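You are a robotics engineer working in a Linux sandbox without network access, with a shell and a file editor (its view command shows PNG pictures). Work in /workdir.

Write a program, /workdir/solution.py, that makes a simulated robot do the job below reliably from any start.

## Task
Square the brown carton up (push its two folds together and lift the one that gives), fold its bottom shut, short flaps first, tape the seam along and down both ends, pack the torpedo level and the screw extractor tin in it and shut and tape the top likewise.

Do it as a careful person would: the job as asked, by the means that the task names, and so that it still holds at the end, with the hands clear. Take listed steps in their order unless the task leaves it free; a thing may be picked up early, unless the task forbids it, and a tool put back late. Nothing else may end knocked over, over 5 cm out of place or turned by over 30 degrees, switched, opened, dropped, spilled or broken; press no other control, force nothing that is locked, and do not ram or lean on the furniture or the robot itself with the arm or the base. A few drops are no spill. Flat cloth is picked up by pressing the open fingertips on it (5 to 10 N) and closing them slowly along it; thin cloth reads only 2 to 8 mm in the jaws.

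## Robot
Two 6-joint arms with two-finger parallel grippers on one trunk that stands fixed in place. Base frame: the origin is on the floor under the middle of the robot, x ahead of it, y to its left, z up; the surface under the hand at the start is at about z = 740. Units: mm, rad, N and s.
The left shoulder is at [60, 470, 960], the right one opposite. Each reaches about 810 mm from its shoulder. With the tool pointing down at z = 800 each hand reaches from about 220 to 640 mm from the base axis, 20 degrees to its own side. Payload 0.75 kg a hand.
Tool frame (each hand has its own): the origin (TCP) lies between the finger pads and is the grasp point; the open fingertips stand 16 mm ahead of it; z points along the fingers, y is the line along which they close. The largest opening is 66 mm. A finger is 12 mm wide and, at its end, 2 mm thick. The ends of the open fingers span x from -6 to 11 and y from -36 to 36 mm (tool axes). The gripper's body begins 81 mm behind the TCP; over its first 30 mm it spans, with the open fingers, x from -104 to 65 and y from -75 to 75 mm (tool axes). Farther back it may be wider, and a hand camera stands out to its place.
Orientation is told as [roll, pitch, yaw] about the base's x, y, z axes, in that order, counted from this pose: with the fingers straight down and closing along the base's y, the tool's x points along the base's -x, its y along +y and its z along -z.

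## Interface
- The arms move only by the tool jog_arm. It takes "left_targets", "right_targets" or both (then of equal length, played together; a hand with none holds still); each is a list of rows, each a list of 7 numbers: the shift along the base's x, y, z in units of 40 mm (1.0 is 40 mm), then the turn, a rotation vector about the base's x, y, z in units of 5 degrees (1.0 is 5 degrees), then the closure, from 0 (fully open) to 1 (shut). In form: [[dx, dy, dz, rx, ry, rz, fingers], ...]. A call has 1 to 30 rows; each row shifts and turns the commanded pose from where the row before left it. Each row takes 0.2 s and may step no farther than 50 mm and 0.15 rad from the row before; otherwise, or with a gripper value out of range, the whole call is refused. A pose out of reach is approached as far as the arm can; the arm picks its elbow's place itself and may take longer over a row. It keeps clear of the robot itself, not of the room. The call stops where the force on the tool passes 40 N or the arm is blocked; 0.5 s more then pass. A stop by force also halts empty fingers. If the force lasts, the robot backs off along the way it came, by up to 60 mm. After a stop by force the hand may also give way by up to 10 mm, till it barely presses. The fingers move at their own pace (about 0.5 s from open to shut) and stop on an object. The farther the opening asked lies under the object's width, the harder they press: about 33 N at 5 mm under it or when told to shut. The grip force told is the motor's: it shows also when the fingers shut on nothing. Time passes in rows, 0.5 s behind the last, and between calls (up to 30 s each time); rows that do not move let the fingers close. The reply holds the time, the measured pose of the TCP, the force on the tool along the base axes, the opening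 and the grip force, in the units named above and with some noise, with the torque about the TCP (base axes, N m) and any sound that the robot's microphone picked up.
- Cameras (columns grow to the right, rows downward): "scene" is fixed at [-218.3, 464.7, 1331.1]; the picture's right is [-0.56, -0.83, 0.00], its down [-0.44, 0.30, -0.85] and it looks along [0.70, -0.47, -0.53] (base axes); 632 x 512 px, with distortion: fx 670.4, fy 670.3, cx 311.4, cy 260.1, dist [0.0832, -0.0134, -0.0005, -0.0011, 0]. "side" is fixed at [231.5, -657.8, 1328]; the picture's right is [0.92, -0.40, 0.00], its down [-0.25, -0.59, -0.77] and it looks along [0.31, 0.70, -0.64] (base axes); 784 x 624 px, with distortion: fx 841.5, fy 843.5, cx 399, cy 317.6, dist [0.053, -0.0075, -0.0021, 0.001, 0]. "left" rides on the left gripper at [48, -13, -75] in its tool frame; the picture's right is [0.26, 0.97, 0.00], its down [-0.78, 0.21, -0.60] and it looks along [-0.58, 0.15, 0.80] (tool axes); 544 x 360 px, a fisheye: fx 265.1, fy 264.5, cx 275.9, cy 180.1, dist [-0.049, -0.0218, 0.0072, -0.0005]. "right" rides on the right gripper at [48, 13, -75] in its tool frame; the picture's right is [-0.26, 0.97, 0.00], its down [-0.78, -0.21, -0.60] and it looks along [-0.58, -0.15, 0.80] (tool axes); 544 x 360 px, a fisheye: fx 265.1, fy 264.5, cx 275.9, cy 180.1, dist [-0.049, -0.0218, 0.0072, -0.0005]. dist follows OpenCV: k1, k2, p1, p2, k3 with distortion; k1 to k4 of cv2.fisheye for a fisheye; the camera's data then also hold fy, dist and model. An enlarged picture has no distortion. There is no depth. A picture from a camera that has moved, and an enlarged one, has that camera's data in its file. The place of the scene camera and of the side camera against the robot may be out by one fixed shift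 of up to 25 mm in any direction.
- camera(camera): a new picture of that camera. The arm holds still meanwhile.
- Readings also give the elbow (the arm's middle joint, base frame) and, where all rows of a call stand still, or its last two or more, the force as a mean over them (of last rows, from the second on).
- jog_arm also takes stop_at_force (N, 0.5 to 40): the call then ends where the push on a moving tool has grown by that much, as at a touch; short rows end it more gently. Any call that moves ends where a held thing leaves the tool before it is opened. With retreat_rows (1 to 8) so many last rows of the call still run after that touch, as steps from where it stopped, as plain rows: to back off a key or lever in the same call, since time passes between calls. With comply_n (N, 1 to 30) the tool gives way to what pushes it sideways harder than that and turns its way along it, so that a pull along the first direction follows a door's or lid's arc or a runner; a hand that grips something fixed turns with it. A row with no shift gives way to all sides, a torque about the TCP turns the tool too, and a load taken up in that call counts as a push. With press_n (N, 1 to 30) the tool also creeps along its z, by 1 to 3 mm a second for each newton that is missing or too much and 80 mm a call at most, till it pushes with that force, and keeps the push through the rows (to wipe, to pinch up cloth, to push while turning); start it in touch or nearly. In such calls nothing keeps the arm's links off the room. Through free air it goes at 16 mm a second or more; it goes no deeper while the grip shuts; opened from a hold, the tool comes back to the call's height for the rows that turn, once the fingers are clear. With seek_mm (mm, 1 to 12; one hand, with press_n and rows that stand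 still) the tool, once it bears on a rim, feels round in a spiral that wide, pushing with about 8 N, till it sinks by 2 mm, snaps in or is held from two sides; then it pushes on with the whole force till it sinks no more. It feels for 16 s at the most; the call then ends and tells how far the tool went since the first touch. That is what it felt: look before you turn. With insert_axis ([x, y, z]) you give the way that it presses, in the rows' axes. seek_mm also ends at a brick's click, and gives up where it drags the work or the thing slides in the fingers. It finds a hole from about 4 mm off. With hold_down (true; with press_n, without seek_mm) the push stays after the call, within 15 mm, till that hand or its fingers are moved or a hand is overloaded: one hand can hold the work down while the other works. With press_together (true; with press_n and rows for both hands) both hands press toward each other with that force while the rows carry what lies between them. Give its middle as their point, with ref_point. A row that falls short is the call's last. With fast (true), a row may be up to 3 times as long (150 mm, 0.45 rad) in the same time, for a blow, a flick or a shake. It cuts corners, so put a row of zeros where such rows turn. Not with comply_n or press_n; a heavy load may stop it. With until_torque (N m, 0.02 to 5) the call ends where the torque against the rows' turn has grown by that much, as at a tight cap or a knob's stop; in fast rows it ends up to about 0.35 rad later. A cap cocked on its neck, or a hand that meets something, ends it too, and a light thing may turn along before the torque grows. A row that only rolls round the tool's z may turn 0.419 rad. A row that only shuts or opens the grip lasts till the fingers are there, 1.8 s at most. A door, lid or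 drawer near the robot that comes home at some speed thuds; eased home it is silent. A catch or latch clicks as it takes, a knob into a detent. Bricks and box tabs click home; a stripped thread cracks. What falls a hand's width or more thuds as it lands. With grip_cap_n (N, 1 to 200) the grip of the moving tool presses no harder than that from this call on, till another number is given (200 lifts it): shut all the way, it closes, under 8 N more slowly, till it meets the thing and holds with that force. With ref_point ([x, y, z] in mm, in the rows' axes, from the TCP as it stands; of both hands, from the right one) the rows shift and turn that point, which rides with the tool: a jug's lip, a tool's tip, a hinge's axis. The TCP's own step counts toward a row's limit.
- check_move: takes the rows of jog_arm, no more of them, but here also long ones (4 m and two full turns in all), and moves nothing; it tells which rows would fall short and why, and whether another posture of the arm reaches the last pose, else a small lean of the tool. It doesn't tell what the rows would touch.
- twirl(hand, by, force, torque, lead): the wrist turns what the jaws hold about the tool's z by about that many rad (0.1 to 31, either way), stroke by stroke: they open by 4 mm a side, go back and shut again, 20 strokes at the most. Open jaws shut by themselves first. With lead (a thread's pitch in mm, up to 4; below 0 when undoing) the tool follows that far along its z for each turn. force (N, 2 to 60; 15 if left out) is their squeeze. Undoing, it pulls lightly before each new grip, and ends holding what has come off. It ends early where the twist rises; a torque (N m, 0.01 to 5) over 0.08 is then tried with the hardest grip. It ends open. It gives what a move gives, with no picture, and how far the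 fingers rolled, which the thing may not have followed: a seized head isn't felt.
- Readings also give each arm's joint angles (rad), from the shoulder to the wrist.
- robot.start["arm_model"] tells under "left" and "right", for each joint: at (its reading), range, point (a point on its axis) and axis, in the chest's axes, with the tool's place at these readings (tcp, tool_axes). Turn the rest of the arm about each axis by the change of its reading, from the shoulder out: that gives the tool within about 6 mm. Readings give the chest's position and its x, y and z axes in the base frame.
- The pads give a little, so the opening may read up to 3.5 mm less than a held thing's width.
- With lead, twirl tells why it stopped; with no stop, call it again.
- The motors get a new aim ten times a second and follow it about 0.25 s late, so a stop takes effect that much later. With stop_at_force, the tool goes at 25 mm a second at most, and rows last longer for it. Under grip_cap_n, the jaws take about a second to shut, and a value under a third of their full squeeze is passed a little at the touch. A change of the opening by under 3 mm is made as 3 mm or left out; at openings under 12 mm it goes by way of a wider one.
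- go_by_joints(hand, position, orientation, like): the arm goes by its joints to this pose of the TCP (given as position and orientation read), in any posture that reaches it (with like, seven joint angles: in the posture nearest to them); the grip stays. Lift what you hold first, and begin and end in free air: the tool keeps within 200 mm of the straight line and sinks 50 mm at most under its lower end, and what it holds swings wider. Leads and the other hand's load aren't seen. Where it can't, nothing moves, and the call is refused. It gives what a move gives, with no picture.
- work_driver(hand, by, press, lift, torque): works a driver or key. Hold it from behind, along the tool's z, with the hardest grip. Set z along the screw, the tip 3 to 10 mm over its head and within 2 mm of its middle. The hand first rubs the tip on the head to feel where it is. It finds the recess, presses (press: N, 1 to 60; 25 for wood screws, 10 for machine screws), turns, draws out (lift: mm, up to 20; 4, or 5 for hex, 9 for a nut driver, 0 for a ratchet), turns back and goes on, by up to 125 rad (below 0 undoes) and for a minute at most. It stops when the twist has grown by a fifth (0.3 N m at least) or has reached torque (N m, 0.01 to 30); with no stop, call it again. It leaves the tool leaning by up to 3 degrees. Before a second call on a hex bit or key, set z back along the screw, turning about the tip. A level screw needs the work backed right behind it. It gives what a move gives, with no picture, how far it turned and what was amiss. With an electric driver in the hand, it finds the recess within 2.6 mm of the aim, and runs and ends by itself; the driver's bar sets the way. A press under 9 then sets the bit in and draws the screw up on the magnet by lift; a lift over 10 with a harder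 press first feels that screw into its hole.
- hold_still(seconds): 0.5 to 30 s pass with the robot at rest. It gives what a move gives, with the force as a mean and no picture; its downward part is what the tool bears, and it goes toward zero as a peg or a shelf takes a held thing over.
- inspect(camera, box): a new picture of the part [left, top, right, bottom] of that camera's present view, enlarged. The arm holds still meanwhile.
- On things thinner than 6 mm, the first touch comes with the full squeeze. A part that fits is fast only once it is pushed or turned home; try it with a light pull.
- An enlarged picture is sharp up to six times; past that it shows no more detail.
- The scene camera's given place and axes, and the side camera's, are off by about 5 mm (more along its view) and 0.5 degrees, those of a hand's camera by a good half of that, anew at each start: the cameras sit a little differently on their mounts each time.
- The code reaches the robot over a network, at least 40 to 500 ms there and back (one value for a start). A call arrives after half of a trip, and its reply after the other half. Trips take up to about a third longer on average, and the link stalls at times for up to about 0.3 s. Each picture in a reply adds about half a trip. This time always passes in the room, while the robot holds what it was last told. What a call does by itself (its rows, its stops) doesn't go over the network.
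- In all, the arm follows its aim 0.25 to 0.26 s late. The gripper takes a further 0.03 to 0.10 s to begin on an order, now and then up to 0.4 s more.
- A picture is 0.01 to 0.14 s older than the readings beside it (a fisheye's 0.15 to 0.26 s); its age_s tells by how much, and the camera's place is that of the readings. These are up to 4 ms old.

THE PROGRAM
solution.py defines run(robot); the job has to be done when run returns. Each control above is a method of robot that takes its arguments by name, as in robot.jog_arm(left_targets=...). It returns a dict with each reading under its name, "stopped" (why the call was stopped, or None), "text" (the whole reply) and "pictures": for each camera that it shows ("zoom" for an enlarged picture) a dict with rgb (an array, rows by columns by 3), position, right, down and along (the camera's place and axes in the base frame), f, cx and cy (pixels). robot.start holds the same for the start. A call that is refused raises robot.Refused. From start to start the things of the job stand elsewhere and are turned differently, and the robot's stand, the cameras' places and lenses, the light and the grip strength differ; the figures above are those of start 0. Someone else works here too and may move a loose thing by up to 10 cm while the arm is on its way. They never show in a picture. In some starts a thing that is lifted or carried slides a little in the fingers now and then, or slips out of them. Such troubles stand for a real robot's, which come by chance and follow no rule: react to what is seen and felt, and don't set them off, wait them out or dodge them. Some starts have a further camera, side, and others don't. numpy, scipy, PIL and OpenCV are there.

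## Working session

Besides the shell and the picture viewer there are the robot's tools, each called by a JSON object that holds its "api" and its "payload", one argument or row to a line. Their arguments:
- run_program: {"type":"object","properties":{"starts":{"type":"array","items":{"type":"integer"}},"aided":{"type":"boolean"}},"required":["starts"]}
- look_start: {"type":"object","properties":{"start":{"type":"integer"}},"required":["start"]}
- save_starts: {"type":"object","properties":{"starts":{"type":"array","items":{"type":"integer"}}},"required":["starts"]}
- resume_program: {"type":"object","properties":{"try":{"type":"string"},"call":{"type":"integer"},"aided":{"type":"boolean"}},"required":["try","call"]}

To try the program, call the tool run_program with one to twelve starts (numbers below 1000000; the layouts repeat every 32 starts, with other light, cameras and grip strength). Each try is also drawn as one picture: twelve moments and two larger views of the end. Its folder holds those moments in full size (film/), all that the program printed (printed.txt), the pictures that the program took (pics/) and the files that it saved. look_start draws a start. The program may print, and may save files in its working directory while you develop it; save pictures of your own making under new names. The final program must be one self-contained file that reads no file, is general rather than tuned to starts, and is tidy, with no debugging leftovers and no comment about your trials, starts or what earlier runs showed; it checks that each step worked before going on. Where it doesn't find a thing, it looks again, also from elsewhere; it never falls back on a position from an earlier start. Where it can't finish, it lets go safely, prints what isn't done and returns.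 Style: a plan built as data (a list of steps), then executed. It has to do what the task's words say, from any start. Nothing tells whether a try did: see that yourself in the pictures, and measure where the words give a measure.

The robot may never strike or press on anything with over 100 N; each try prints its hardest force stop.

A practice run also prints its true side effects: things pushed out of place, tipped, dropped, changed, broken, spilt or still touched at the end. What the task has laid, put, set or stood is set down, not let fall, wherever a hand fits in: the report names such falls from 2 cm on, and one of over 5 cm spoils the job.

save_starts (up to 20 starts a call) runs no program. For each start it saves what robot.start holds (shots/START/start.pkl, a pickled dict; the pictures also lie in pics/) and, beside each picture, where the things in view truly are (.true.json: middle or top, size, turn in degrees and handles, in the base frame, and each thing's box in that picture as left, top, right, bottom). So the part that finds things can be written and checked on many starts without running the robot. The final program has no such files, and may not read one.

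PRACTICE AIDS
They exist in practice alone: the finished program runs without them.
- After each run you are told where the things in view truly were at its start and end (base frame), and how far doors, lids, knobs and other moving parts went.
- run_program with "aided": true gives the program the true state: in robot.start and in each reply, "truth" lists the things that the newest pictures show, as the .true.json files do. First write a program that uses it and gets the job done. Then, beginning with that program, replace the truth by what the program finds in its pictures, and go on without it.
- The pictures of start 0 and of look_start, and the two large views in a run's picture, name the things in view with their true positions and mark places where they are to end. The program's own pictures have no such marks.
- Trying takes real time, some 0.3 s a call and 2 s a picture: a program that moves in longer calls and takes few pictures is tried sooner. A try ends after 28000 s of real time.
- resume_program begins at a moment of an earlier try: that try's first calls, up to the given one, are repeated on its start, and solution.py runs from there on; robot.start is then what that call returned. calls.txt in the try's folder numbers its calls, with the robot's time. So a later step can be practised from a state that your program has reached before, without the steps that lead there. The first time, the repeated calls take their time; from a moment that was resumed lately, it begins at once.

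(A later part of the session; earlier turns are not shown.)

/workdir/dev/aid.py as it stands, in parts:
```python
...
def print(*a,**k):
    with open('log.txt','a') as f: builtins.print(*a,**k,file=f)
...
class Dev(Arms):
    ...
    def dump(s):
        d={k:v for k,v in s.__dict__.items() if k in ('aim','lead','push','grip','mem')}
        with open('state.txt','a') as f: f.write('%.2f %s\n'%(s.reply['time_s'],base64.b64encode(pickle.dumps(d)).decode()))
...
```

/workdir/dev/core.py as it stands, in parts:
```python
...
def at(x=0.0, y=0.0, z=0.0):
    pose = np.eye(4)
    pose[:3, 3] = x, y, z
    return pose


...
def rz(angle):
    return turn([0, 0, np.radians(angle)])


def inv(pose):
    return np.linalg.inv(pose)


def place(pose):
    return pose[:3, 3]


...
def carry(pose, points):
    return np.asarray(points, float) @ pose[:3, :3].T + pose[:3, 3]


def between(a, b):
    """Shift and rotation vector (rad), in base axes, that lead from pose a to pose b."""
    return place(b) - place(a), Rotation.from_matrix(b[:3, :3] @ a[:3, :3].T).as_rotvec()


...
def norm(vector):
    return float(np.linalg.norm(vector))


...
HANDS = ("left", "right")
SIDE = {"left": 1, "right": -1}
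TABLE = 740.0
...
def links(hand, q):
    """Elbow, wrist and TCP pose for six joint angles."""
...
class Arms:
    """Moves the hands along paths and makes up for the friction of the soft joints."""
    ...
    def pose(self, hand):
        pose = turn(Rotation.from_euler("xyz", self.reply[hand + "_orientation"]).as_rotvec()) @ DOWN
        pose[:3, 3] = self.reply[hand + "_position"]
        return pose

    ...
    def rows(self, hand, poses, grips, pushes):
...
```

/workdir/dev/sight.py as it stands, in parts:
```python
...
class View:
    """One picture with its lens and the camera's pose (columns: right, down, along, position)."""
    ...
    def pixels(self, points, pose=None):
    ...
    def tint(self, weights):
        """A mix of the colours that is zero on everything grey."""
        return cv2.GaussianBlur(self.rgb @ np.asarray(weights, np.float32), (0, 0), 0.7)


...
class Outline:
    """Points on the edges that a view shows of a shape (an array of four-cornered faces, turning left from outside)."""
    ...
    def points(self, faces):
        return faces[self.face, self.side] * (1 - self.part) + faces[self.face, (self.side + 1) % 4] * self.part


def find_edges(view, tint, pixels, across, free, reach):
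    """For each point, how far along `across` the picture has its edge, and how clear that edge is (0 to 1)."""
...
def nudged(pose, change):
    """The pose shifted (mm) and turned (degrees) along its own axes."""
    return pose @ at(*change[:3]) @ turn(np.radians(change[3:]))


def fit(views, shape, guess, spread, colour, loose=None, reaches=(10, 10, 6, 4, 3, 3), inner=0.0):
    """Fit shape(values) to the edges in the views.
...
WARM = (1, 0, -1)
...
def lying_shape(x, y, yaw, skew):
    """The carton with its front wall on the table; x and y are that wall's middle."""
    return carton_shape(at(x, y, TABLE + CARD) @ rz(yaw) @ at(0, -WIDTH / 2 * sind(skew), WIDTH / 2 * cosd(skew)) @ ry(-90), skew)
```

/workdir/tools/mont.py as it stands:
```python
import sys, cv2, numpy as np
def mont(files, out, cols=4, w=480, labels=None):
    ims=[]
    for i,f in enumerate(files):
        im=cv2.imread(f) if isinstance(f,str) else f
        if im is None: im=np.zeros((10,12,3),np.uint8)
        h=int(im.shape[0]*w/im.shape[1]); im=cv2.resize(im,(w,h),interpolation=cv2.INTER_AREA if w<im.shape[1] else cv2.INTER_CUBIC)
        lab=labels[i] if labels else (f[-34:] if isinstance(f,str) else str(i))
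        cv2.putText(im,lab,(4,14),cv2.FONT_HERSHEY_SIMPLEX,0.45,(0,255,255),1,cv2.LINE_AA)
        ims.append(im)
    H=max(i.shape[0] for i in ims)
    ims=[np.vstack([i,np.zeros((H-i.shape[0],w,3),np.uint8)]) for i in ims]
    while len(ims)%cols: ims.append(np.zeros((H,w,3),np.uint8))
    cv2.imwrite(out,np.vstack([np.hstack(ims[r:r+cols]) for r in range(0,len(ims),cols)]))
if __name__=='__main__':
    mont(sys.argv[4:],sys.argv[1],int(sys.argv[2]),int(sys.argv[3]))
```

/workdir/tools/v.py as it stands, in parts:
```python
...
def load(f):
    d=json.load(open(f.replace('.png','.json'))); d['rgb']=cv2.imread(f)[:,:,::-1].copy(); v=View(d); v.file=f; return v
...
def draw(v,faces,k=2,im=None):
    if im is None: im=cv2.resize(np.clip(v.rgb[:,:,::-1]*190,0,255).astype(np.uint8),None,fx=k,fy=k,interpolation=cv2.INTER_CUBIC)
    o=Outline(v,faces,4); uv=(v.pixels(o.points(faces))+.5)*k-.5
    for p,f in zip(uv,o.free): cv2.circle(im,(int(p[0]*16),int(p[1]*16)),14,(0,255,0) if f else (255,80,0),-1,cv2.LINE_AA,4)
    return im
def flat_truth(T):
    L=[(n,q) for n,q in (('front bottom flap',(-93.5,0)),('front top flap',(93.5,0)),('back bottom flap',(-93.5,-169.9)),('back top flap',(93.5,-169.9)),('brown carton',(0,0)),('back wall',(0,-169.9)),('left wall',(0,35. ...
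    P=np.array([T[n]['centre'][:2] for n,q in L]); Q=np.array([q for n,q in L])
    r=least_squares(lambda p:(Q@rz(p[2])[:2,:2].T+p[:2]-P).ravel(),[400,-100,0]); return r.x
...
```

```bash
cd /workdir && cat > /tmp/d.py <<'E'
exec(open('/workdir/tools/v.py').read())
out=pickle.load(open('/tmp/cal.pkl','rb'))
def vec(A): return np.r_[place(A),np.degrees(between(np.eye(4),A)[1])]
def torque(h,q):
    def U(q):
        e,w,t=links(h,q); return 0.6*e[2]+0.5*w[2]+0.8*carry(t,[0,0,-120])[2]
    return -np.array([(U(q+d)-U(q))/1e-4 for d in np.eye(6)*1e-4])*9.81e-3
for s in out:
  for h in HANDS:
    R=[r for r in out[s] if r['hand']==h]
    for i,r in enumerate(R):
        r['tau']=torque(h,r['q']); r['dir']=np.sign(r['q']-R[i-1]['q']) if i else np.zeros(6); r['K']=inv(links(h,r['q'])[2])@r['read']
        r['W']=np.linalg.cholesky(np.linalg.inv(np.linalg.inv(r['info']+1e-6*np.eye(6))+np.diag([.3]*3+[.05]*3)**2)).T
    def run(name,feat,n):
        def res(x):
            o=[]
            for r in R:
                P=nudged(links(h,r['q']+np.radians(feat(r,x[6:])))[2]@r['K'],x[:6]); o+=list(r['W']@vec(inv(r['true'])@P))
            return np.r_[o,x[:3]/3,x[3:6]/0.4,x[6:]/5]
        z=least_squares(res,np.zeros(6+n),loss='soft_l1'); x=z.x
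        E=np.array([vec(inv(r['true'])@nudged(links(h,r['q']+np.radians(feat(r,x[6:])))[2]@r['K'],x[:6])) for r in R])
        print(s,h[0],'%-8s chi %.2f'%(name,np.sqrt(np.mean(z.fun**2))),'med',np.median(np.abs(E),axis=0),'m',x[:6].round(1),'|',*[x[6+k:12+k].round(1) for k in range(0,n,6)])
    run('off',lambda r,x:x,6)
    run('+flex',lambda r,x:x[:6]+x[6:]*r['tau'],12)
    run('+sgn',lambda r,x:x[:6]+x[6:]*np.tanh(r['tau']/0.1),12)
    run('+dir',lambda r,x:x[:6]+x[6:]*r['dir'],12)
    run('+sin',lambda r,x:x[:6]+x[6:12]*np.sin(r['q'])+x[12:]*np.cos(r['q']),18)
E
python3 /tmp/d.py
```

```text
19 l off      chi 1.51 med [1.54 2.72 0.9  0.4  0.23 0.28] m [ 1.9  1.7 -4.   0.2 -0.2 -0.2] | [ 0.4  0.4  0.  -0.9 -1.4 -0.1]
19 l +flex    chi 1.41 med [1.13 3.23 0.78 0.48 0.23 0.27] m [ 2.6  0.8 -1.6  0.2 -0.2 -0.2] | [ 0.3 -0.1  0.  -0.6 -1.4 -0.1] [0.  0.  0.1 1.1 0.2 0. ]
19 l +sgn     chi 1.48 med [1.27 2.75 0.83 0.42 0.22 0.28] m [ 2.1  1.6 -3.1  0.2 -0.2 -0.2] | [ 0.4  0.1  0.1 -0.8 -1.3 -0. ] [-0.   0.1  0.1  0.2  0.   0. ]
19 l +dir     chi 1.38 med [1.25 2.76 0.97 0.38 0.19 0.18] m [ 2.2  1.3 -3.1  0.2 -0.2 -0.3] | [ 0.4  0.2  0.2 -0.9 -1.4 -0.1] [-0.  -0.  -0.1 -0.2 -0.1 -0.1]
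19 l +sin     chi 1.31 med [1.42 3.43 0.88 0.38 0.23 0.2 ] m [ 3.  -0.   1.9  0.5 -0.2 -0.2] | [ 1.1  0.   0.7 -0.9 -0.5 -0.2] [-0.5 -0.5  0.4 -0.5 -1.3  0. ] [-0.9 -0.7  0.5  0.5 -0.   0.1]
19 r off      chi 1.33 med [2.96 3.08 0.63 0.39 0.37 0.32] m [-2.7 -0.3 -9.3 -0.   0.4  0.3] | [-0.9 -0.4  1.   2.4 -1.6 -3. ]
19 r +flex    chi 1.23 med [1.84 3.08 0.81 0.38 0.43 0.21] m [-2.9 -1.  -8.3  0.   0.5  0.4] | [-1.  -1.   0.7  2.6 -1.7 -3.1] [ 0.   0.   0.1  0.8 -0.2  0. ]
19 r +sgn     chi 1.27 med [2.27 3.07 0.63 0.32 0.39 0.28] m [-2.9 -0.7 -8.6 -0.   0.4  0.3] | [-1.  -0.3  0.5  2.6 -1.6 -3.1] [ 0.  -0.3  0.5  0.2  0.   0. ]
19 r +dir     chi 1.21 med [2.8  3.47 0.66 0.46 0.4  0.31] m [-2.7 -0.1 -9.2 -0.   0.4  0.3] | [-1.  -0.4  1.1  2.5 -1.7 -3.1] [-0.1  0.  -0.  -0.1 -0.  -0. ]
19 r +sin     chi 1.14 med [1.96 3.01 0.56 0.38 0.47 0.15] m [-2.4 -1.3 -7.4 -0.   0.4  0.3] | [-1.1 -0.9  1.   2.8 -1.8 -3. ] [ 0.2  0.3  0.2 -0.6  0.3  0.2] [-0.   0.  -0.  -0.3  0.  -0.1]
7 l off      chi 1.35 med [2.8  3.13 1.   0.46 0.36 0.21] m [ 1.4 -0.3 -0.6  0.1 -0.  -0.1] | [-0.3  0.8 -1.5 -0.8  3.9  1.2]
7 l +flex    chi 1.26 med [2.97 2.91 0.78 0.48 0.36 0.19] m [ 1.3 -0.3 -1.2  0.  -0.  -0.1] | [-0.4  1.9 -1.9 -0.7  4.   1.1] [-0.  -0.1  0.1  0.  -0.2  0. ]
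7 l +sgn     chi 1.31 med [3.02 2.97 1.02 0.42 0.35 0.21] m [ 1.4 -0.3 -0.5  0.1  0.  -0.1] | [-0.4  0.4 -0.7 -0.2  4.   1.1] [ 0.   0.4 -0.7  0.5 -0.1  0. ]
7 l +dir     chi 1.23 med [2.82 3.05 0.95 0.47 0.3  0.2 ] m [ 1.3 -0.5 -0.   0.1  0.  -0. ] | [-0.4  0.7 -1.4 -0.7  4.   1.1] [ 0.  -0.1 -0.  -0.  -0.1 -0. ]
7 l +sin     chi 1.14 med [1.94 2.49 0.73 0.39 0.27 0.18] m [ 1.1 -0.7 -1.4  0.  -0.1 -0.1] | [ 3.9  0.3 -2.2 -1.   3.7  1.3] [-3.2  0.4  0.3  0.1  0.3  0.1] [-2.9  0.8 -0.3  0.3  0.5 -0.1]
7 r off      chi 1.32 med [2.77 4.28 1.2  0.53 0.36 0.32] m [-1.6  0.7  3.1  0.1  0.1  0.2] | [-1.   0.6 -1.1  0.9  2.6  0.7]
7 r +flex    chi 1.05 med [1.91 3.82 1.22 0.42 0.27 0.15] m [-0.9  1.1  0.9 -0.2 -0.1  0. ] | [-1.   1.9 -1.   0.9  2.4  0.6] [ 0.  -0.1 -0.1 -1.4 -0.8  0. ]
7 r +sgn     chi 1.15 med [2.54 4.44 1.27 0.53 0.34 0.22] m [-1.   1.9  1.7 -0.   0.1  0.1] | [-0.9  0.4 -0.5  0.7  2.4  0.7] [ 0.   0.4 -0.5 -0.4 -0.1  0. ]
7 r +dir     chi 1.26 med [2.86 4.35 1.39 0.49 0.35 0.29] m [-1.4  0.6  3.   0.   0.1  0.2] | [-1.   0.7 -1.1  1.   2.6  0.7] [-0.1 -0.   0.  -0.1  0.  -0.1]
7 r +sin     chi 0.93 med [1.35 3.44 0.98 0.41 0.22 0.18] m [-1.6  1.4 -1.3 -0.2  0.   0.1] | [ 0.2  0.1 -0.5  0.7  1.8  0.4] [-1.2 -0.5 -0.8  0.8  0.5  0.1] [-0.8  1.5  0.1  0.3 -0.1  0.2]
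12 l off      chi 1.69 med [1.49 2.62 1.49 0.3  0.17 0.29] m [ 2.8 -1.2 -5.3 -0.  -0.1 -0.1] | [-0.   0.9 -0.9 -0.3  0.6 -0.1]
12 l +flex    chi 1.57 med [1.15 2.67 1.43 0.25 0.19 0.25] m [ 3.2 -1.8 -5.1 -0.2 -0.  -0.1] | [-0.2  1.5 -0.3  0.2  0.8 -0.4] [ 0.  -0.1 -0.2  0.6 -0.4  0. ]
12 l +sgn     chi 1.62 med [1.57 2.74 1.57 0.23 0.18 0.3 ] m [ 2.8 -1.2 -5.6 -0.1 -0.  -0.1] | [-0.1  0.5 -0.5 -0.   0.6 -0.2] [ 0.   0.5 -0.5  0.2 -0.1  0. ]
12 l +dir     chi 1.51 med [1.37 2.89 1.45 0.3  0.13 0.22] m [ 3.1 -1.3 -4.   0.  -0.1 -0.2] | [-0.1  0.6 -0.6 -0.3  0.6 -0.2] [-0.  -0.1 -0.  -0.1 -0.1 -0.1]
12 l +sin     chi 1.44 med [1.44 2.19 1.13 0.25 0.18 0.3 ] m [ 3.  -2.  -4.3 -0.1 -0.1 -0.1] | [-0.4  1.4  0.4 -0.5  1.8 -0.1] [ 0.1 -0.1 -1.4 -0.2 -0.7  0.3] [ 0.1 -0.5 -1.   0.5 -0.5 -0. ]
12 r off      chi 2.10 med [2.8  3.9  1.25 0.57 0.35 0.51] m [-0.4  4.  -9.8 -0.8  0.2  0.2] | [ 0.7  0.4  0.3 -0.7 -2.1  2. ]
12 r +flex    chi 1.86 med [1.86 3.55 1.69 0.6  0.3  0.39] m [-0.6  3.2 -7.6 -0.6  0.3  0.2] | [ 0.6 -1.1  1.4 -0.7 -2.   2. ] [-0.   0.1 -0.2  1.2  1.3  0. ]
12 r +sgn     chi 2.09 med [2.57 3.7  1.45 0.64 0.33 0.44] m [-1.   2.3 -8.1 -0.8  0.3  0.2] | [ 0.6  0.   0.1 -0.7 -2.   2. ] [0.  0.  0.1 0.3 0.1 0. ]
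12 r +dir     chi 1.88 med [2.56 3.59 1.29 0.54 0.36 0.44] m [-0.4  3.9 -9.  -0.7  0.2  0.2] | [ 0.6  0.1  0.4 -0.7 -2.2  1.9] [-0.1 -0.  -0.1 -0.2 -0.1 -0.2]
12 r +sin     chi 1.80 med [1.72 3.79 1.47 0.54 0.32 0.42] m [-0.2  3.4 -6.5 -0.6  0.3  0.2] | [ 1.3 -2.5  0.4 -0.6 -2.5  1.9] [-0.1  1.1  0.2 -0.7  0.3  0.1] [-0.8  1.9  0.2 -0.1  0.9  0.3]
```

```bash
cd /workdir && cat > /tmp/e.py <<'E'
exec(open('/workdir/tools/v.py').read())
OBS={}
for s in (19,7,12):
    D=pickle.load(open(glob.glob(f'runs/048_start{s}/**/cal.pkl',recursive=True)[0],'rb')); p=flat_truth(D['T']); F=lying_shape(*p,88); rows=[]
    C=at(p[0],p[1],TABLE)@rz(p[2])
    for i,d in enumerate(D['data']):
        v=View(d['pic']); P0=v.pose.copy()
        r=fit([v],lambda x:F,np.zeros(0),np.zeros(0),WARM,loose=[25]*3+[6]*3,reaches=(32,24,16,10,6,4,3,3))
        o=Outline(v,F); P=o.points(F); uv=v.pixels(P); off,cl=find_edges(v,v.tint(WARM),uv,o.across,o.free,4); k=o.free&(cl>0.5)
        rows.append(dict(hand=d['hand'],q=d['q'],read=P0,true=v.pose.copy(),P=carry(inv(C),P[k]),uv=(uv+off[:,None]*o.across)[k],n=o.across[k],face=o.face[k],side=o.side[k],off=off[k],lens=(v.focal,v.centre,v.dist)))
        if s==12 and i==30:
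            im=draw(v,F,4); cv2.imwrite('view/a.png',im[:, 200:2000])
    OBS[s]=(C,rows)
pickle.dump(OBS,open('/tmp/obs.pkl','wb'))
E
python3 /tmp/e.py
```

```text
(no output)
```

View /workdir/view/a.png

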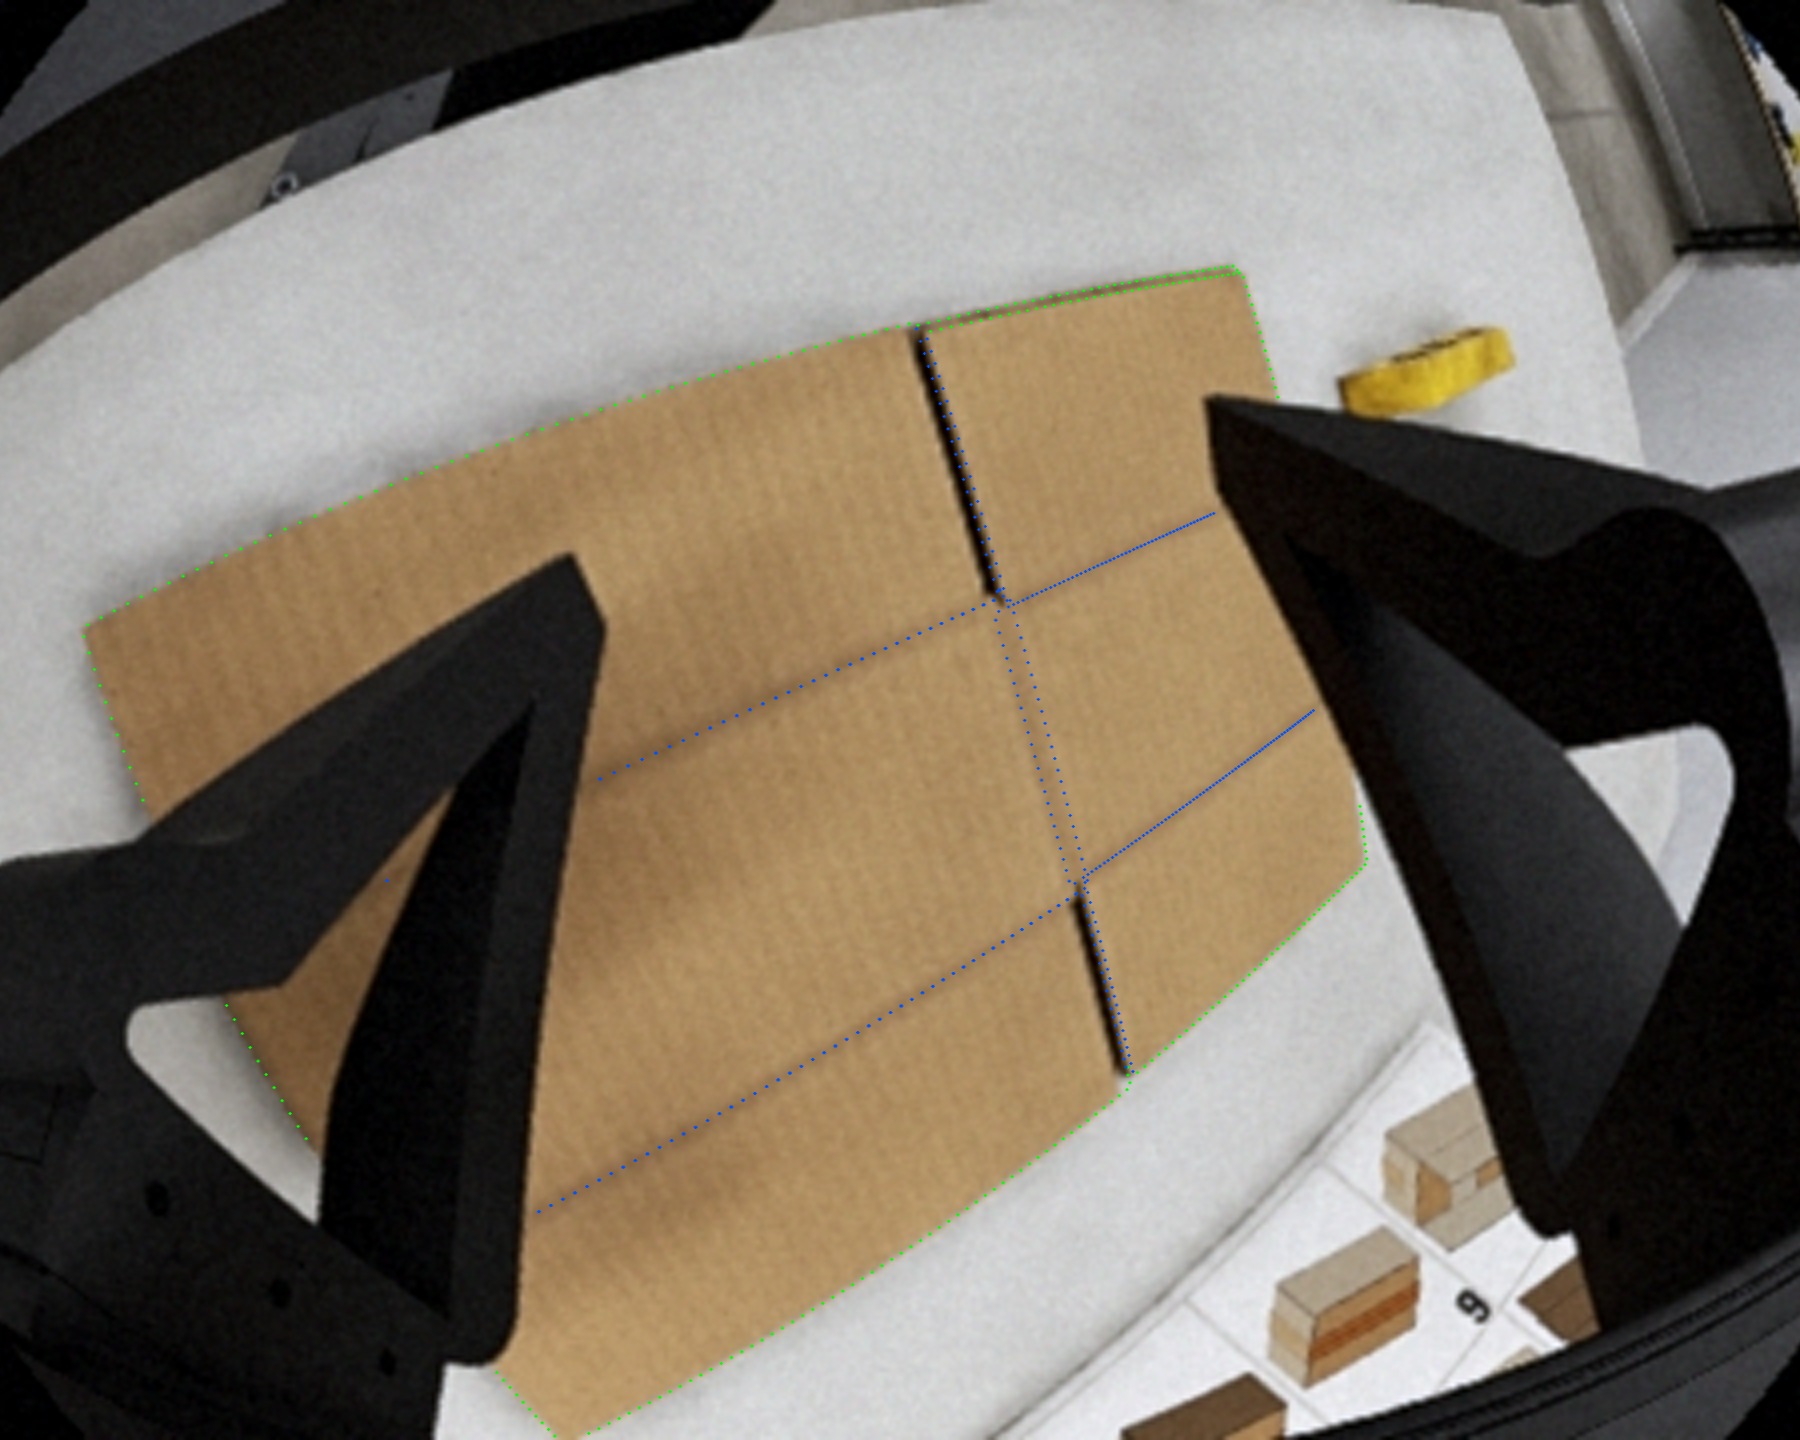

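```bash
cd /workdir && cat > /tmp/f.py <<'E'
exec(open('/workdir/tools/v.py').read())
OBS=pickle.load(open('/tmp/obs.pkl','rb'))
def torque(h,q):
    def U(q):
        e,w,t=links(h,q); return 0.6*e[2]+0.5*w[2]+0.8*carry(t,[0,0,-120])[2]
    return -np.array([(U(q+d)-U(q))/1e-4 for d in np.eye(6)*1e-4])*9.81e-3
class Lens: fisheye=True; pixels=View.pixels
for s,(C,R) in OBS.items():
    for i,r in enumerate(R):
        h=r['hand']; v=r['v']=Lens(); v.focal,v.centre,v.dist=r['lens']; r['K']=inv(links(h,r['q'])[2])@r['read']; r['tau']=torque(h,r['q']); r['dir']=np.sign(r['q']-R[i-1]['q']) if i%22 else np.zeros(6)
        P=r['P']; B=np.zeros((len(P),3,6))
        yl=P[:,1]>117; yr=P[:,1]<-287; xe=np.abs(P[:,0])>130; wall=np.abs(P[:,0])<51
        B[:,1,0]=yl&~xe&wall; B[:,1,1]=-1.*(yr&~xe&wall); B[:,1,2]=yl&~xe&~wall; B[:,1,3]=-1.*(yr&~xe&~wall); B[:,0,4]=xe*np.sign(P[:,0])*(np.abs(P[:,0])>135); B[:,0,5]=xe*np.sign(P[:,0])*(np.abs(P[:,0])<=135); r['B']=B
        cen=v.pixels(carry(C,[0,-85,5]),r['true']); r['out']=np.sign(((r['uv']-cen)*r['n']).sum(1))
def solve(name,feat,n,prior=5):
  for s,(C,R) in OBS.items():
    m=12+n
    def res(x):
        o=[]
        for r in R:
            k=HANDS.index(r['hand']); y=x[10+k*m:10+(k+1)*m]
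            P=nudged(links(r['hand'],r['q']+np.radians(y[6:12]+feat(r,y[12:])))[2]@r['K'],y[:6])
            o.append(((r['v'].pixels(carry(C@at(x[7],x[8])@rz(x[9]),r['P']+r['B']@x[:6]),P)-r['uv'])*r['n']).sum(1)+x[6]*r['out'])
        return np.concatenate(o+[x/np.r_[[5]*6,1,.3,.3,.1,np.tile(np.r_[[3]*3,[.4]*3,[5]*6,[prior]*n],2)]*3])
    x=np.zeros(10+2*m); 
    for it in range(7):
        f=res(x); J=np.array([(res(x+d)-f)/1e-3 for d in np.eye(len(x))*1e-3]).T; w=1/(1+(f/(0.7 if it>1 else 20))**2); w[-len(x):]=1
        x-=np.linalg.solve(J.T@(J*w[:,None]),J.T@(w*f))
    f=res(x); print(name,s,'med %.3f'%np.median(np.abs(f)),'dims',x[:6].round(1),'bias %.2f'%x[6])
    for k in range(2): y=x[10+k*m:10+(k+1)*m]; print('      m',y[:6].round(1),'|',*[y[6+j:12+j].round(2) for j in range(0,n+6,6)])
print('single',np.median(np.abs(np.concatenate([r['off'] for r in OBS[19][1]]))))
solve('off',lambda r,x:0,0)
solve('flex',lambda r,x:x*r['tau'],6)
solve('dir',lambda r,x:x*r['dir'],6)
solve('all',lambda r,x:x[:6]*r['dir']+x[6:12]*r['tau']+x[12:]*np.tanh(r['tau']/.1),18,1)
E
python3 /tmp/f.py
```

```text
single 0.2302885800600052
off 19 med 0.401 dims [ 0.6 -4.1  1.7 -3.9  0.9  1.5] bias -0.40
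      m [ 0.4  0.4 -4.7 -0.1 -0.1 -0.1] | [ 0.44  0.47 -0.05 -1.03 -1.32  0.17]
      m [-1.2  1.  -7.1  0.1  0.4  0.3] | [-0.54 -0.54  0.96  2.45 -1.71 -2.74]
off 7 med 0.485 dims [ 1.  -0.8  1.7 -0.1  1.9  2.4] bias -0.30
      m [-1.   0.5 -2.3  0.1  0.1  0.1] | [-0.35  0.83 -1.49 -0.75  4.05  1.56]
      m [-0.1  0.4  3.4  0.1  0.   0.1] | [-0.85 -0.02 -0.6   0.95  2.38  0.85]
off 12 med 0.602 dims [ 0.5 -4.2  1.6 -3.5  0.6  1.8] bias 0.61
      m [ 1.8 -2.5 -4.6 -0.2  0.1 -0. ] | [-0.07  0.06 -0.07 -0.52  0.45 -0.22]
      m [ 0.5  3.5 -8.9 -0.8  0.2  0.1] | [ 0.89  0.04  0.17 -0.76 -2.    2.15]
flex 19 med 0.369 dims [ 0.3 -3.2  1.2 -3.   1.2  1.8] bias -0.67
      m [ 0.8 -0.8 -2.2 -0.  -0.1 -0.1] | [ 0.49 -0.3  -0.36 -0.94 -1.49  0.22] [0.   0.03 0.2  1.05 0.45 0.  ]
      m [-1.1  0.4 -5.9  0.2  0.4  0.3] | [-0.67 -1.37  1.13  2.52 -1.76 -2.78] [0.   0.07 0.04 0.73 0.09 0.  ]
flex 7 med 0.394 dims [ 1.2 -1.3  2.3 -0.7  1.6  2.3] bias 0.03
      m [-0.6  0.9 -4.2  0.   0.1  0.1] | [-0.39  1.43 -1.44 -0.8   4.19  1.51] [ 0.   -0.04 -0.09 -0.43 -0.18  0.  ]
      m [ 0.1  1.1  1.  -0.1 -0.1 -0.1] | [-0.92  1.11 -0.41  1.02  2.36  0.69] [ 0.   -0.1  -0.14 -1.15 -0.74  0.  ]
flex 12 med 0.517 dims [-0.2 -2.1  0.5 -1.5  1.2  2.4] bias 0.45
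      m [ 2.  -3.1 -4.2 -0.3  0.1 -0. ] | [-0.05  0.15  0.43 -0.36  0.56 -0.26] [ 0.   -0.01 -0.16  0.28  0.13  0.  ]
      m [ 0.6  3.  -6.3 -0.5  0.2  0.1] | [ 0.68 -2.02  1.73 -0.71 -1.99  2.12] [ 0.    0.16 -0.21  1.17  1.68  0.  ]
dir 19 med 0.373 dims [ 0.5 -3.5  1.6 -3.2  1.2  1.8] bias -0.33
      m [ 0.3  0.1 -4.4 -0.1 -0.1 -0.1] | [ 0.42  0.33  0.04 -1.11 -1.27  0.21] [-0.    0.01 -0.03 -0.14 -0.04 -0.01]
      m [-1.2  0.9 -7.4  0.2  0.3  0.2] | [-0.65 -0.7   1.06  2.49 -1.71 -2.82] [-0.03  0.05 -0.02 -0.08 -0.03 -0.07]
dir 7 med 0.420 dims [ 0.7 -1.   1.4 -0.6  1.7  2.2] bias -0.31
      m [-1.6  0.4 -1.1  0.2  0.2  0.2] | [-0.38  0.65 -1.28 -0.74  3.99  1.54] [ 0.04 -0.03 -0.02  0.   -0.03  0.06]
      m [-0.4  0.2  3.9  0.1  0.   0.1] | [-0.85  0.01 -0.65  0.96  2.42  0.77] [-0.05  0.02  0.   -0.08 -0.02 -0.09]
dir 12 med 0.536 dims [ 0.3 -3.6  1.4 -3.2  0.9  2.3] bias 0.53
      m [ 1.6 -2.8 -3.3 -0.2  0.1 -0. ] | [-0.05 -0.21  0.19 -0.57  0.42 -0.18] [ 0.   -0.02 -0.04 -0.08 -0.07 -0.12]
      m [ 0.6  3.7 -7.7 -0.6  0.1  0. ] | [ 0.81 -0.45  0.56 -0.73 -2.12  2.06] [-0.05 -0.03 -0.09 -0.17 -0.13 -0.2 ]
all 19 med 0.334 dims [ 0.3 -2.8  1.3 -2.6  1.4  2.1] bias -0.60
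      m [ 0.1 -0.7 -1.9  0.  -0.1 -0.1] | [ 0.47 -0.44 -0.18 -1.04 -1.46  0.38] [-0.01  0.01 -0.03 -0.14 -0.07  0.04] [0.   0.03 0.18 0.58 1.09 0.  ] [ 0.   -0.02 -0.01  0.14 -0.12  0.  ]
      m [-1.2  0.8 -6.9  0.2  0.3  0.2] | [-0.7  -1.1   0.88  2.51 -1.82 -2.84] [-0.04  0.03 -0.02 -0.08 -0.03 -0.06] [ 0.    0.04  0.11  0.27 -0.14  0.  ] [ 0.   -0.04  0.04  0.04  0.01  0.  ]
all 7 med 0.363 dims [ 1.1 -1.6  2.1 -1.1  1.5  2.2] bias 0.10
      m [-1.4  0.9 -3.   0.   0.2  0.2] | [-0.5   0.85 -0.58 -0.6   4.21  1.39] [ 0.05 -0.04 -0.03 -0.   -0.02  0.1 ] [-0.    0.01 -0.25 -0.35 -0.04 -0.  ] [-0.    0.03 -0.02  0.05 -0.06 -0.  ]
      m [ 0.2  0.8  1.4 -0.1 -0.1 -0.1] | [-0.92  0.96 -0.44  1.02  2.37  0.68] [-0.01 -0.02 -0.02 -0.06 -0.02 -0.07] [ 0.   -0.09 -0.12 -0.72 -0.83  0.  ] [ 0.    0.04 -0.02 -0.11  0.02  0.  ]
all 12 med 0.476 dims [-0.  -2.3  1.  -1.9  1.3  2.7] bias 0.42
      m [ 1.4 -2.8 -3.3 -0.2  0.1  0. ] | [-0.03 -0.7   0.94 -0.77  0.49 -0.17] [ 0.01 -0.04 -0.04 -0.09 -0.07 -0.14] [ 0.    0.07 -0.22  0.05  0.28  0.  ] [ 0.   -0.03  0.04 -0.26 -0.05  0.  ]
      m [ 1.4  3.  -6.3 -0.4  0.1  0. ] | [ 0.78 -2.23  1.67 -0.84 -2.21  2.16] [-0.03 -0.13 -0.07 -0.15 -0.06 -0.18] [ 0.    0.18 -0.16  0.35  1.4   0.  ] [ 0.   -0.09  0.07  0.03  0.03  0.  ]
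```

```bash
cd /workdir && cat > /tmp/g.py <<'E'
exec(open('/workdir/tools/v.py').read())
def rays(v,uv):
    f=(np.asarray(uv,float)-v.centre)/v.focal; r=np.linalg.norm(f,axis=-1,keepdims=True); a=r.copy()
    for _ in range(10): a=r/np.polyval([*v.dist[::-1],1],a**2)
    return np.concatenate([f/r*np.sin(a),np.cos(a)],-1)
ims=[];out={}
for h in HANDS:
  for s in range(32):
    v=load(f'shots/{s}/pics/000_{h}.png'); st=pickle.load(open(f'shots/{s}/start.pkl','rb'))
    class Rb: start=st
    P=Arms(Rb).pose(h); M=inv(P)@v.pose; M[:3,3]=[48.3,-13*SIDE[h],-75]
    tips=[]
    for y in (-33,33):
        c=v.pixels([5,y,16],M); x0,y0=(c-25).astype(int); g=cv2.resize(v.rgb[y0:y0+50,x0:x0+50].max(2),None,fx=6,fy=6,interpolation=cv2.INTER_CUBIC)
        m=g<0.5*np.percentile(g,75)+0.05; yy,xx=np.nonzero(m); uv=np.c_[xx,yy]/6-5/12+[x0,y0]
        d=v.pixels([5,y*.9,26],M)-c; d=d/norm(d); d=np.array([-np.sign(y)*.35,-1]); i=np.argmax(uv@d); tips.append(uv[i])
        if s<4: im=cv2.cvtColor(np.clip(g*200,0,255).astype(np.uint8),8); cv2.circle(im,(xx[i],yy[i]),3,(0,0,255)); cv2.circle(im,tuple(((c-[x0,y0])*6).astype(int)),3,(0,255,0)); ims.append(im)
    r=rays(v,np.array(tips))@M[:3,:3].T
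    t=np.linalg.lstsq(np.c_[-r[0],r[1]],[0,66,0],rcond=None)[0]; mid=place(M)+(r[0]*t[0]+r[1]*t[1])/2
    out[h,s]=mid
  A=np.array([out[h,s] for s in range(32)]); print(h,np.median(A,0),A.std(0)); 
  for s in (19,7,12): print(s,-(out[h,s]-np.median(A,0))@M[:3,:3])
  print(((A-np.median(A,0))@M[:3,:3]).T.round(1))
mont(ims,'view/a.png',8,200)
E
python3 /tmp/g.py
```

```text
left [11.41 -0.62 15.74] [3.28 3.2  8.54]
19 [ 2.45 -1.16  7.06]
7 [-1.76 -0.01  0.36]
12 [ 2.63 -1.2   4.62]
[[  0.2  -0.5  -0.5  -3.2  -0.2  -8.9   2.    1.8   6.5   4.5  -2.9  -0.5  -2.6  -1.1   1.2   1.5  -2.   -1.1   1.5  -2.5  -2.7   0.1  -1.7   5.    3.2  -3.4   0.8   0.3  -8.1  -0.8  -0.8  -1.3]
 [  2.7 -13.5   0.3   1.5   2.8  -5.2  -1.1   0.   -3.2  -2.6   0.5  -0.8   1.2   3.8   0.3   1.4  -1.    3.1   1.4   1.2  -0.9  -2.7   0.9  -2.8  -0.5   1.8   3.1   1.   -6.4  -0.5  -0.7   0.6]
 [ -3.6  36.6   0.6   1.6   3.3  12.5   3.8  -0.4   7.2  12.   -5.9  -0.5  -4.6   2.5  -2.2  -3.7  -1.7   2.3   1.4  -7.1  -3.9   7.1  -6.5   5.4  -1.6 -11.    7.    0.7  16.4   1.5  -2.9  -2.6]]
right [ 9.01 -0.24 16.26] [3.35 2.87 6.72]
19 [-1.09 -1.14 -2.06]
7 [-1.16 -0.87  6.83]
12 [-0.03  3.35 -1.16]
[[-1.3 -3.7 -0.5 -1.1 -2.9  2.  -2.5  1.2 -0.3  7.7  0.1 -0.6  0.   0.1  2.1  2.   2.1 -6.1 -3.7  1.1  2.5  0.1 -3.   1.5 -3.5  0.9  0.3 -0.4  2.9 -0.1 -3.5  4.4]
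 [-0.6 -4.8  0.1 -1.1  3.2  1.5  1.   0.9  2.  -4.8  0.1  0.4 -3.4  0.9 -1.2  3.3  2.6 -5.9 -3.5  1.1  0.6  2.9 -1.3  3.  -4.   0.6 -0.3 -0.1 -2.5  2.6 -0.3  0.9]
 [ 2.3 10.2 -0.1  1.1 -2.   1.3 -4.8 -6.8 -5.7 20.3 -2.  -0.5  1.2 -2.  -8.6  2.6 -4.8  8.9 15.1  2.1 -4.4  1.3 19.8  6.3 12.6 -5.4  0.6 -0.2  0.8 -0.7  7.2 -3. ]]
```

View /workdir/view/a.png

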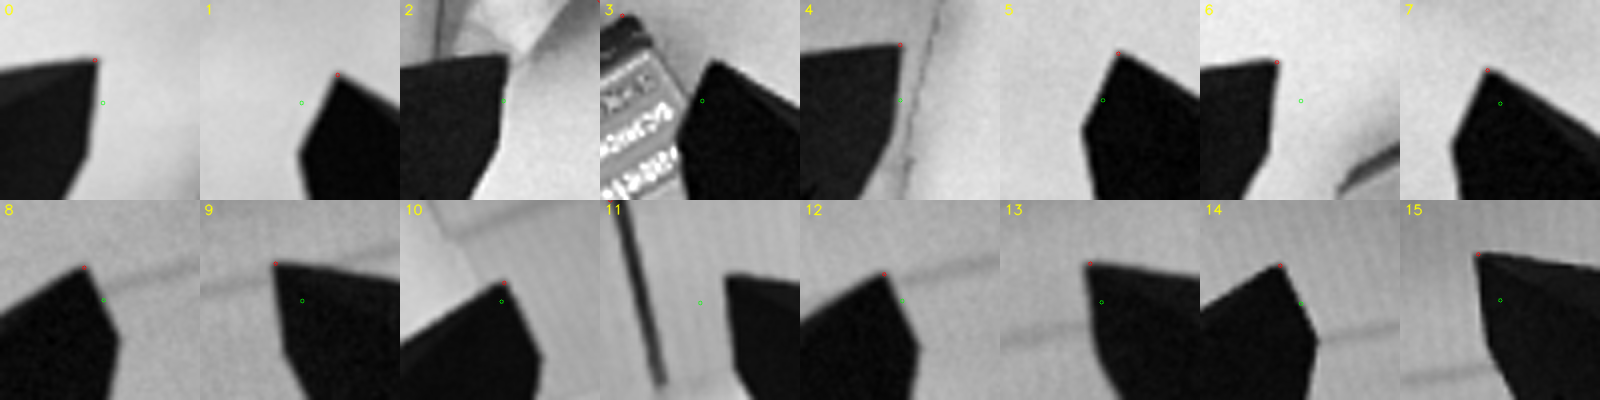

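```bash
cd /workdir && cat > /tmp/g2.py <<'E'
exec(open('/tmp/g.py').read().split('ims=[]')[0])
MO={}
for s in (19,7,12):
  D=pickle.load(open(glob.glob(f'runs/048_start{s}/**/cal.pkl',recursive=True)[0],'rb'))
  for h in HANDS:
    L=[d for d in D['data'] if d['hand']==h]; V=[View(d['pic']) for d in L]; v=V[0]
    M=inv(L[0]['pose'])@v.pose; M[:3,3]=[48.3,-13*SIDE[h],-75]
    G=np.percentile([w.rgb.max(2) for w in V],70,axis=0); tips=[]
    for y in (-33,33):
        c=v.pixels([10,y,16],M); x0,y0=(c-25).astype(int); g=cv2.resize(G[y0:y0+50,x0:x0+50],None,fx=6,fy=6,interpolation=cv2.INTER_CUBIC)
        m=g<0.5*np.percentile(g,75)+0.05; yy,xx=np.nonzero(m); uv=np.c_[xx,yy]/6-5/12+[x0,y0]
        d=np.array([-np.sign(y)*.35,-1]); i=np.argmax(uv@d); tips.append(uv[i])
    r=rays(v,np.array(tips))@M[:3,:3].T
    t=np.linalg.lstsq(np.c_[-r[0],r[1]],[0,66,0],rcond=None)[0]; mid=place(M)+(r[0]*t[0]+r[1]*t[1])/2
    MO[s,h]=-(mid-[10.5,0,16])@M[:3,:3]; print(s,h,mid,MO[s,h],v.focal,v.centre,v.dist)
pickle.dump(MO,open('/tmp/mo.pkl','wb'))
E
python3 /tmp/g2.py; cat > /tmp/f2.py <<'E'
exec(open('/tmp/f.py').read().split('def solve')[0])
MO=pickle.load(open('/tmp/mo.pkl','rb'))
def solve(name,feat,n,prior=5,lens=1e-4,ms=0.5,base=1e-3):
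  for s,(C,R) in OBS.items():
    m=20+n
    def res(x):
        o=[]
        for r in R:
            k=HANDS.index(r['hand']); y=x[10+k*m:10+(k+1)*m]; v=r['v']; f,c,d=r['lens']; v.focal=f*(1+y[12:14]/100); v.centre=c+y[14:16]; v.dist=d+[y[16]/100,0,0,0]
            P=at(*y[17:20])@nudged(links(r['hand'],r['q']+np.radians(y[6:12]+feat(r,y[20:])))[2]@r['K'],y[:6]+np.r_[MO[s,r['hand']],0,0,0])
            o.append(((v.pixels(carry(C@at(x[7],x[8])@rz(x[9]),r['P']+r['B']@x[:6]),P)-r['uv'])*r['n']).sum(1)+x[6]*r['out'])
        return np.concatenate(o+[x/np.r_[[5]*6,1,.3,.3,.1,np.tile(np.r_[[ms]*3,[.4]*3,[5]*6,[lens]*5,[base]*3,[prior]*n],2)]*3])
    x=np.zeros(10+2*m); 
    for it in range(7):
        f=res(x); J=np.array([(res(x+d)-f)/1e-3 for d in np.eye(len(x))*1e-3]).T; w=1/(1+(f/(0.7 if it>1 else 20))**2); w[-len(x):]=1
        x-=np.linalg.solve(J.T@(J*w[:,None]),J.T@(w*f))
    f=res(x); print(name,s,'med %.3f'%np.median(np.abs(f)),'dims',x[:6].round(1),'bias %.2f'%x[6])
    for k in range(2): y=x[10+k*m:10+(k+1)*m]; print('      m',y[:6].round(1),'|',y[6:12],'lens',y[12:17].round(1),'base',y[17:20].round(1),*[y[20+j:26+j].round(2) for j in range(0,n,6)])
solve('lens',lambda r,x:0,0,lens=3)
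solve('base',lambda r,x:0,0,base=10)
solve('all',lambda r,x:x*r['dir'],6,base=10,lens=3)
E
python3 /tmp/f2.py
```

```text
19 left [ 8.17 -0.88 14.94] [ 1.46 -2.26 -0.36] [265.1 264.5] [275.9 180.1] [-0.05 -0.02  0.01 -0.  ]
19 right [ 6.81  0.22 17.26] [-1.17 -2.07 -3.09] [265.1 264.5] [275.9 180.1] [-0.05 -0.02  0.01 -0.  ]
7 left [ 9.33 -0.22 13.37] [ 0.51 -2.43  1.47] [265.1 264.5] [275.9 180.1] [-0.05 -0.02  0.01 -0.  ]
7 right [11.71  1.86 10.6 ] [-1.49 -1.89  5.32] [265.1 264.5] [275.9 180.1] [-0.05 -0.02  0.01 -0.  ]
12 left [ 6.74 -1.9  14.07] [ 2.8  -3.67 -0.32] [265.1 264.5] [275.9 180.1] [-0.05 -0.02  0.01 -0.  ]
12 right [10.29  0.01 20.09] [-0.07  2.28 -3.4 ] [265.1 264.5] [275.9 180.1] [-0.05 -0.02  0.01 -0.  ]
lens 19 med 0.430 dims [-0.1 -5.   1.3 -4.7  0.2  0.9] bias 0.16
      m [-0.1  0.5 -0.1 -0.  -0.2 -0.1] | [ 0.39  0.27  0.15 -0.96 -1.34  0.04] lens [-0.6 -0.8  0.  -1.6 -0.8] base [-0.  0.  0.]
      m [-0.1  0.6 -0.1  0.2  0.2  0.2] | [-0.53 -0.79  1.11  2.45 -1.77 -2.67] lens [-1.  -0.8 -0.9 -1.5 -0.1] base [-0. -0.  0.]
lens 7 med 0.479 dims [-0.1 -1.6  0.5 -1.   1.   1.4] bias 0.15
      m [-0.2  0.5 -0.1  0.1  0.2  0.3] | [-0.39  0.79 -1.49 -0.71  4.07  1.76] lens [-0.5 -0.6  1.5 -1.4 -0.5] base [ 0. -0.  0.]
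      m [ 0.2  0.2  0.1 -0.   0.2  0. ] | [-0.86  0.   -0.71  0.93  2.49  0.86] lens [-0.4 -0.  -0.1 -0.7 -0.4] base [0. 0. 0.]
lens 12 med 0.618 dims [-0.  -5.2  1.4 -4.4 -0.2  1.1] bias 1.19
      m [-0.2  0.  -0.2 -0.1 -0.1  0. ] | [-0.1   0.03 -0.03 -0.48  0.48 -0.21] lens [-0.8 -1.  -0.1 -1.  -0.6] base [-0.  0. -0.]
      m [ 0.1 -0.1 -0.3 -0.2  0.2  0.1] | [ 0.92  0.06  0.14 -0.78 -2.    2.18] lens [-1.4 -1.3 -0.1 -3.4 -0.5] base [-0. -0. -0.]
base 19 med 0.442 dims [-0.6 -2.2  0.3 -2.1  0.8  1.4] bias -0.23
      m [-0.4  0.5 -0.4 -0.2 -0.2  0.1] | [ 0.51  0.65 -0.36 -1.   -1.43  0.2 ] lens [-0. -0.  0. -0. -0.] base [-1.3  3.6  2.8]
      m [ 0.   0.4 -0.4 -0.1  0.4  0.2] | [-0.74 -0.41  0.55  2.38 -1.78 -2.82] lens [-0. -0. -0. -0. -0.] base [-5.  -2.5  3.2]
base 7 med 0.380 dims [-1.3 -1.4 -0.6 -1.1  0.7  1.3] bias 0.03
      m [-0.1  0.3 -0.3 -0.1 -0.2 -0.1] | [ 0.46  0.64 -1.1  -0.62  3.83  1.94] lens [-0. -0.  0. -0. -0.] base [10.9  3.9  2. ]
      m [ 0.3  0.4 -0.2 -0.1  0.2 -0. ] | [-0.44 -0.12  0.34  1.18  1.86  1.14] lens [-0.  0. -0. -0. -0.] base [ 7.7 -1.6  4.4]
base 12 med 0.570 dims [-1.  -3.5 -0.3 -3.   0.3  1.5] bias 0.65
      m [-0.3  0.1 -0.4 -0.2 -0.1  0.1] | [ 0.12  0.01 -0.18 -0.5   0.35 -0.04] lens [-0. -0.  0. -0. -0.] base [0.4 3.1 0.2]
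      m [ 0.1  0.3 -0.3 -0.8  0.2  0.1] | [ 0.64 -0.06 -0.3  -0.89 -2.02  2.01] lens [-0.  0. -0. -0. -0.] base [-7.1 -2.5  0.6]
all 19 med 0.365 dims [-0.5 -1.   0.9 -0.7  1.5  2. ] bias -0.09
      m [-0.2  0.4 -0.  -0.  -0.1  0.1] | [ 0.34  0.52 -0.28 -1.13 -1.32  0.27] lens [-0.2 -0.3  1.  -1.  -0.9] base [-2.7  1.7  2.5] [ 0.02  0.01 -0.01 -0.15 -0.04 -0.01]
      m [-0.1  0.5 -0.1  0.2  0.2  0.2] | [-0.74 -0.48  0.61  2.43 -1.74 -2.74] lens [-0.8 -0.7 -0.7 -1.  -0.2] base [-3.9 -3.   2.4] [-0.05  0.01 -0.   -0.09 -0.01 -0.05]
all 7 med 0.319 dims [-1.8 -1.1 -0.6 -0.8  0.8  1.5] bias 0.12
      m [-0.1  0.3 -0.1  0.1  0.   0.1] | [ 0.45  0.65 -1.01 -0.55  3.84  2.03] lens [-0.1 -0.2  0.9 -0.7 -0.4] base [11.8  3.1  2.2] [ 0.03 -0.03 -0.03 -0.   -0.05  0.09]
      m [ 0.2  0.3  0.   0.1  0.1 -0.1] | [-0.42 -0.06  0.24  1.18  1.93  1.19] lens [-0.3 -0.2 -0.5 -0.9 -0.1] base [ 7.8 -1.9  3.8] [-0.03 -0.03 -0.04 -0.07 -0.03 -0.03]
all 12 med 0.505 dims [-0.4 -2.2  0.8 -1.5  0.9  2.4] bias 0.81
      m [-0.2  0.  -0.1 -0.1 -0.1  0. ] | [ 0.09  0.26 -0.27 -0.55  0.34 -0.09] lens [-0.3 -0.4  0.2 -0.4 -0.3] base [-0.3  2.8  3.8] [-0.01 -0.04 -0.04 -0.11 -0.08 -0.17]
      m [ 0.2  0.1 -0.1 -0.3  0.2  0. ] | [ 0.35 -0.12 -0.24 -0.92 -1.98  1.76] lens [-0.8 -0.5  0.6 -2.3 -0.6] base [-7.8 -0.1  0.3] [-0.07 -0.13 -0.09 -0.15 -0.11 -0.17]
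```

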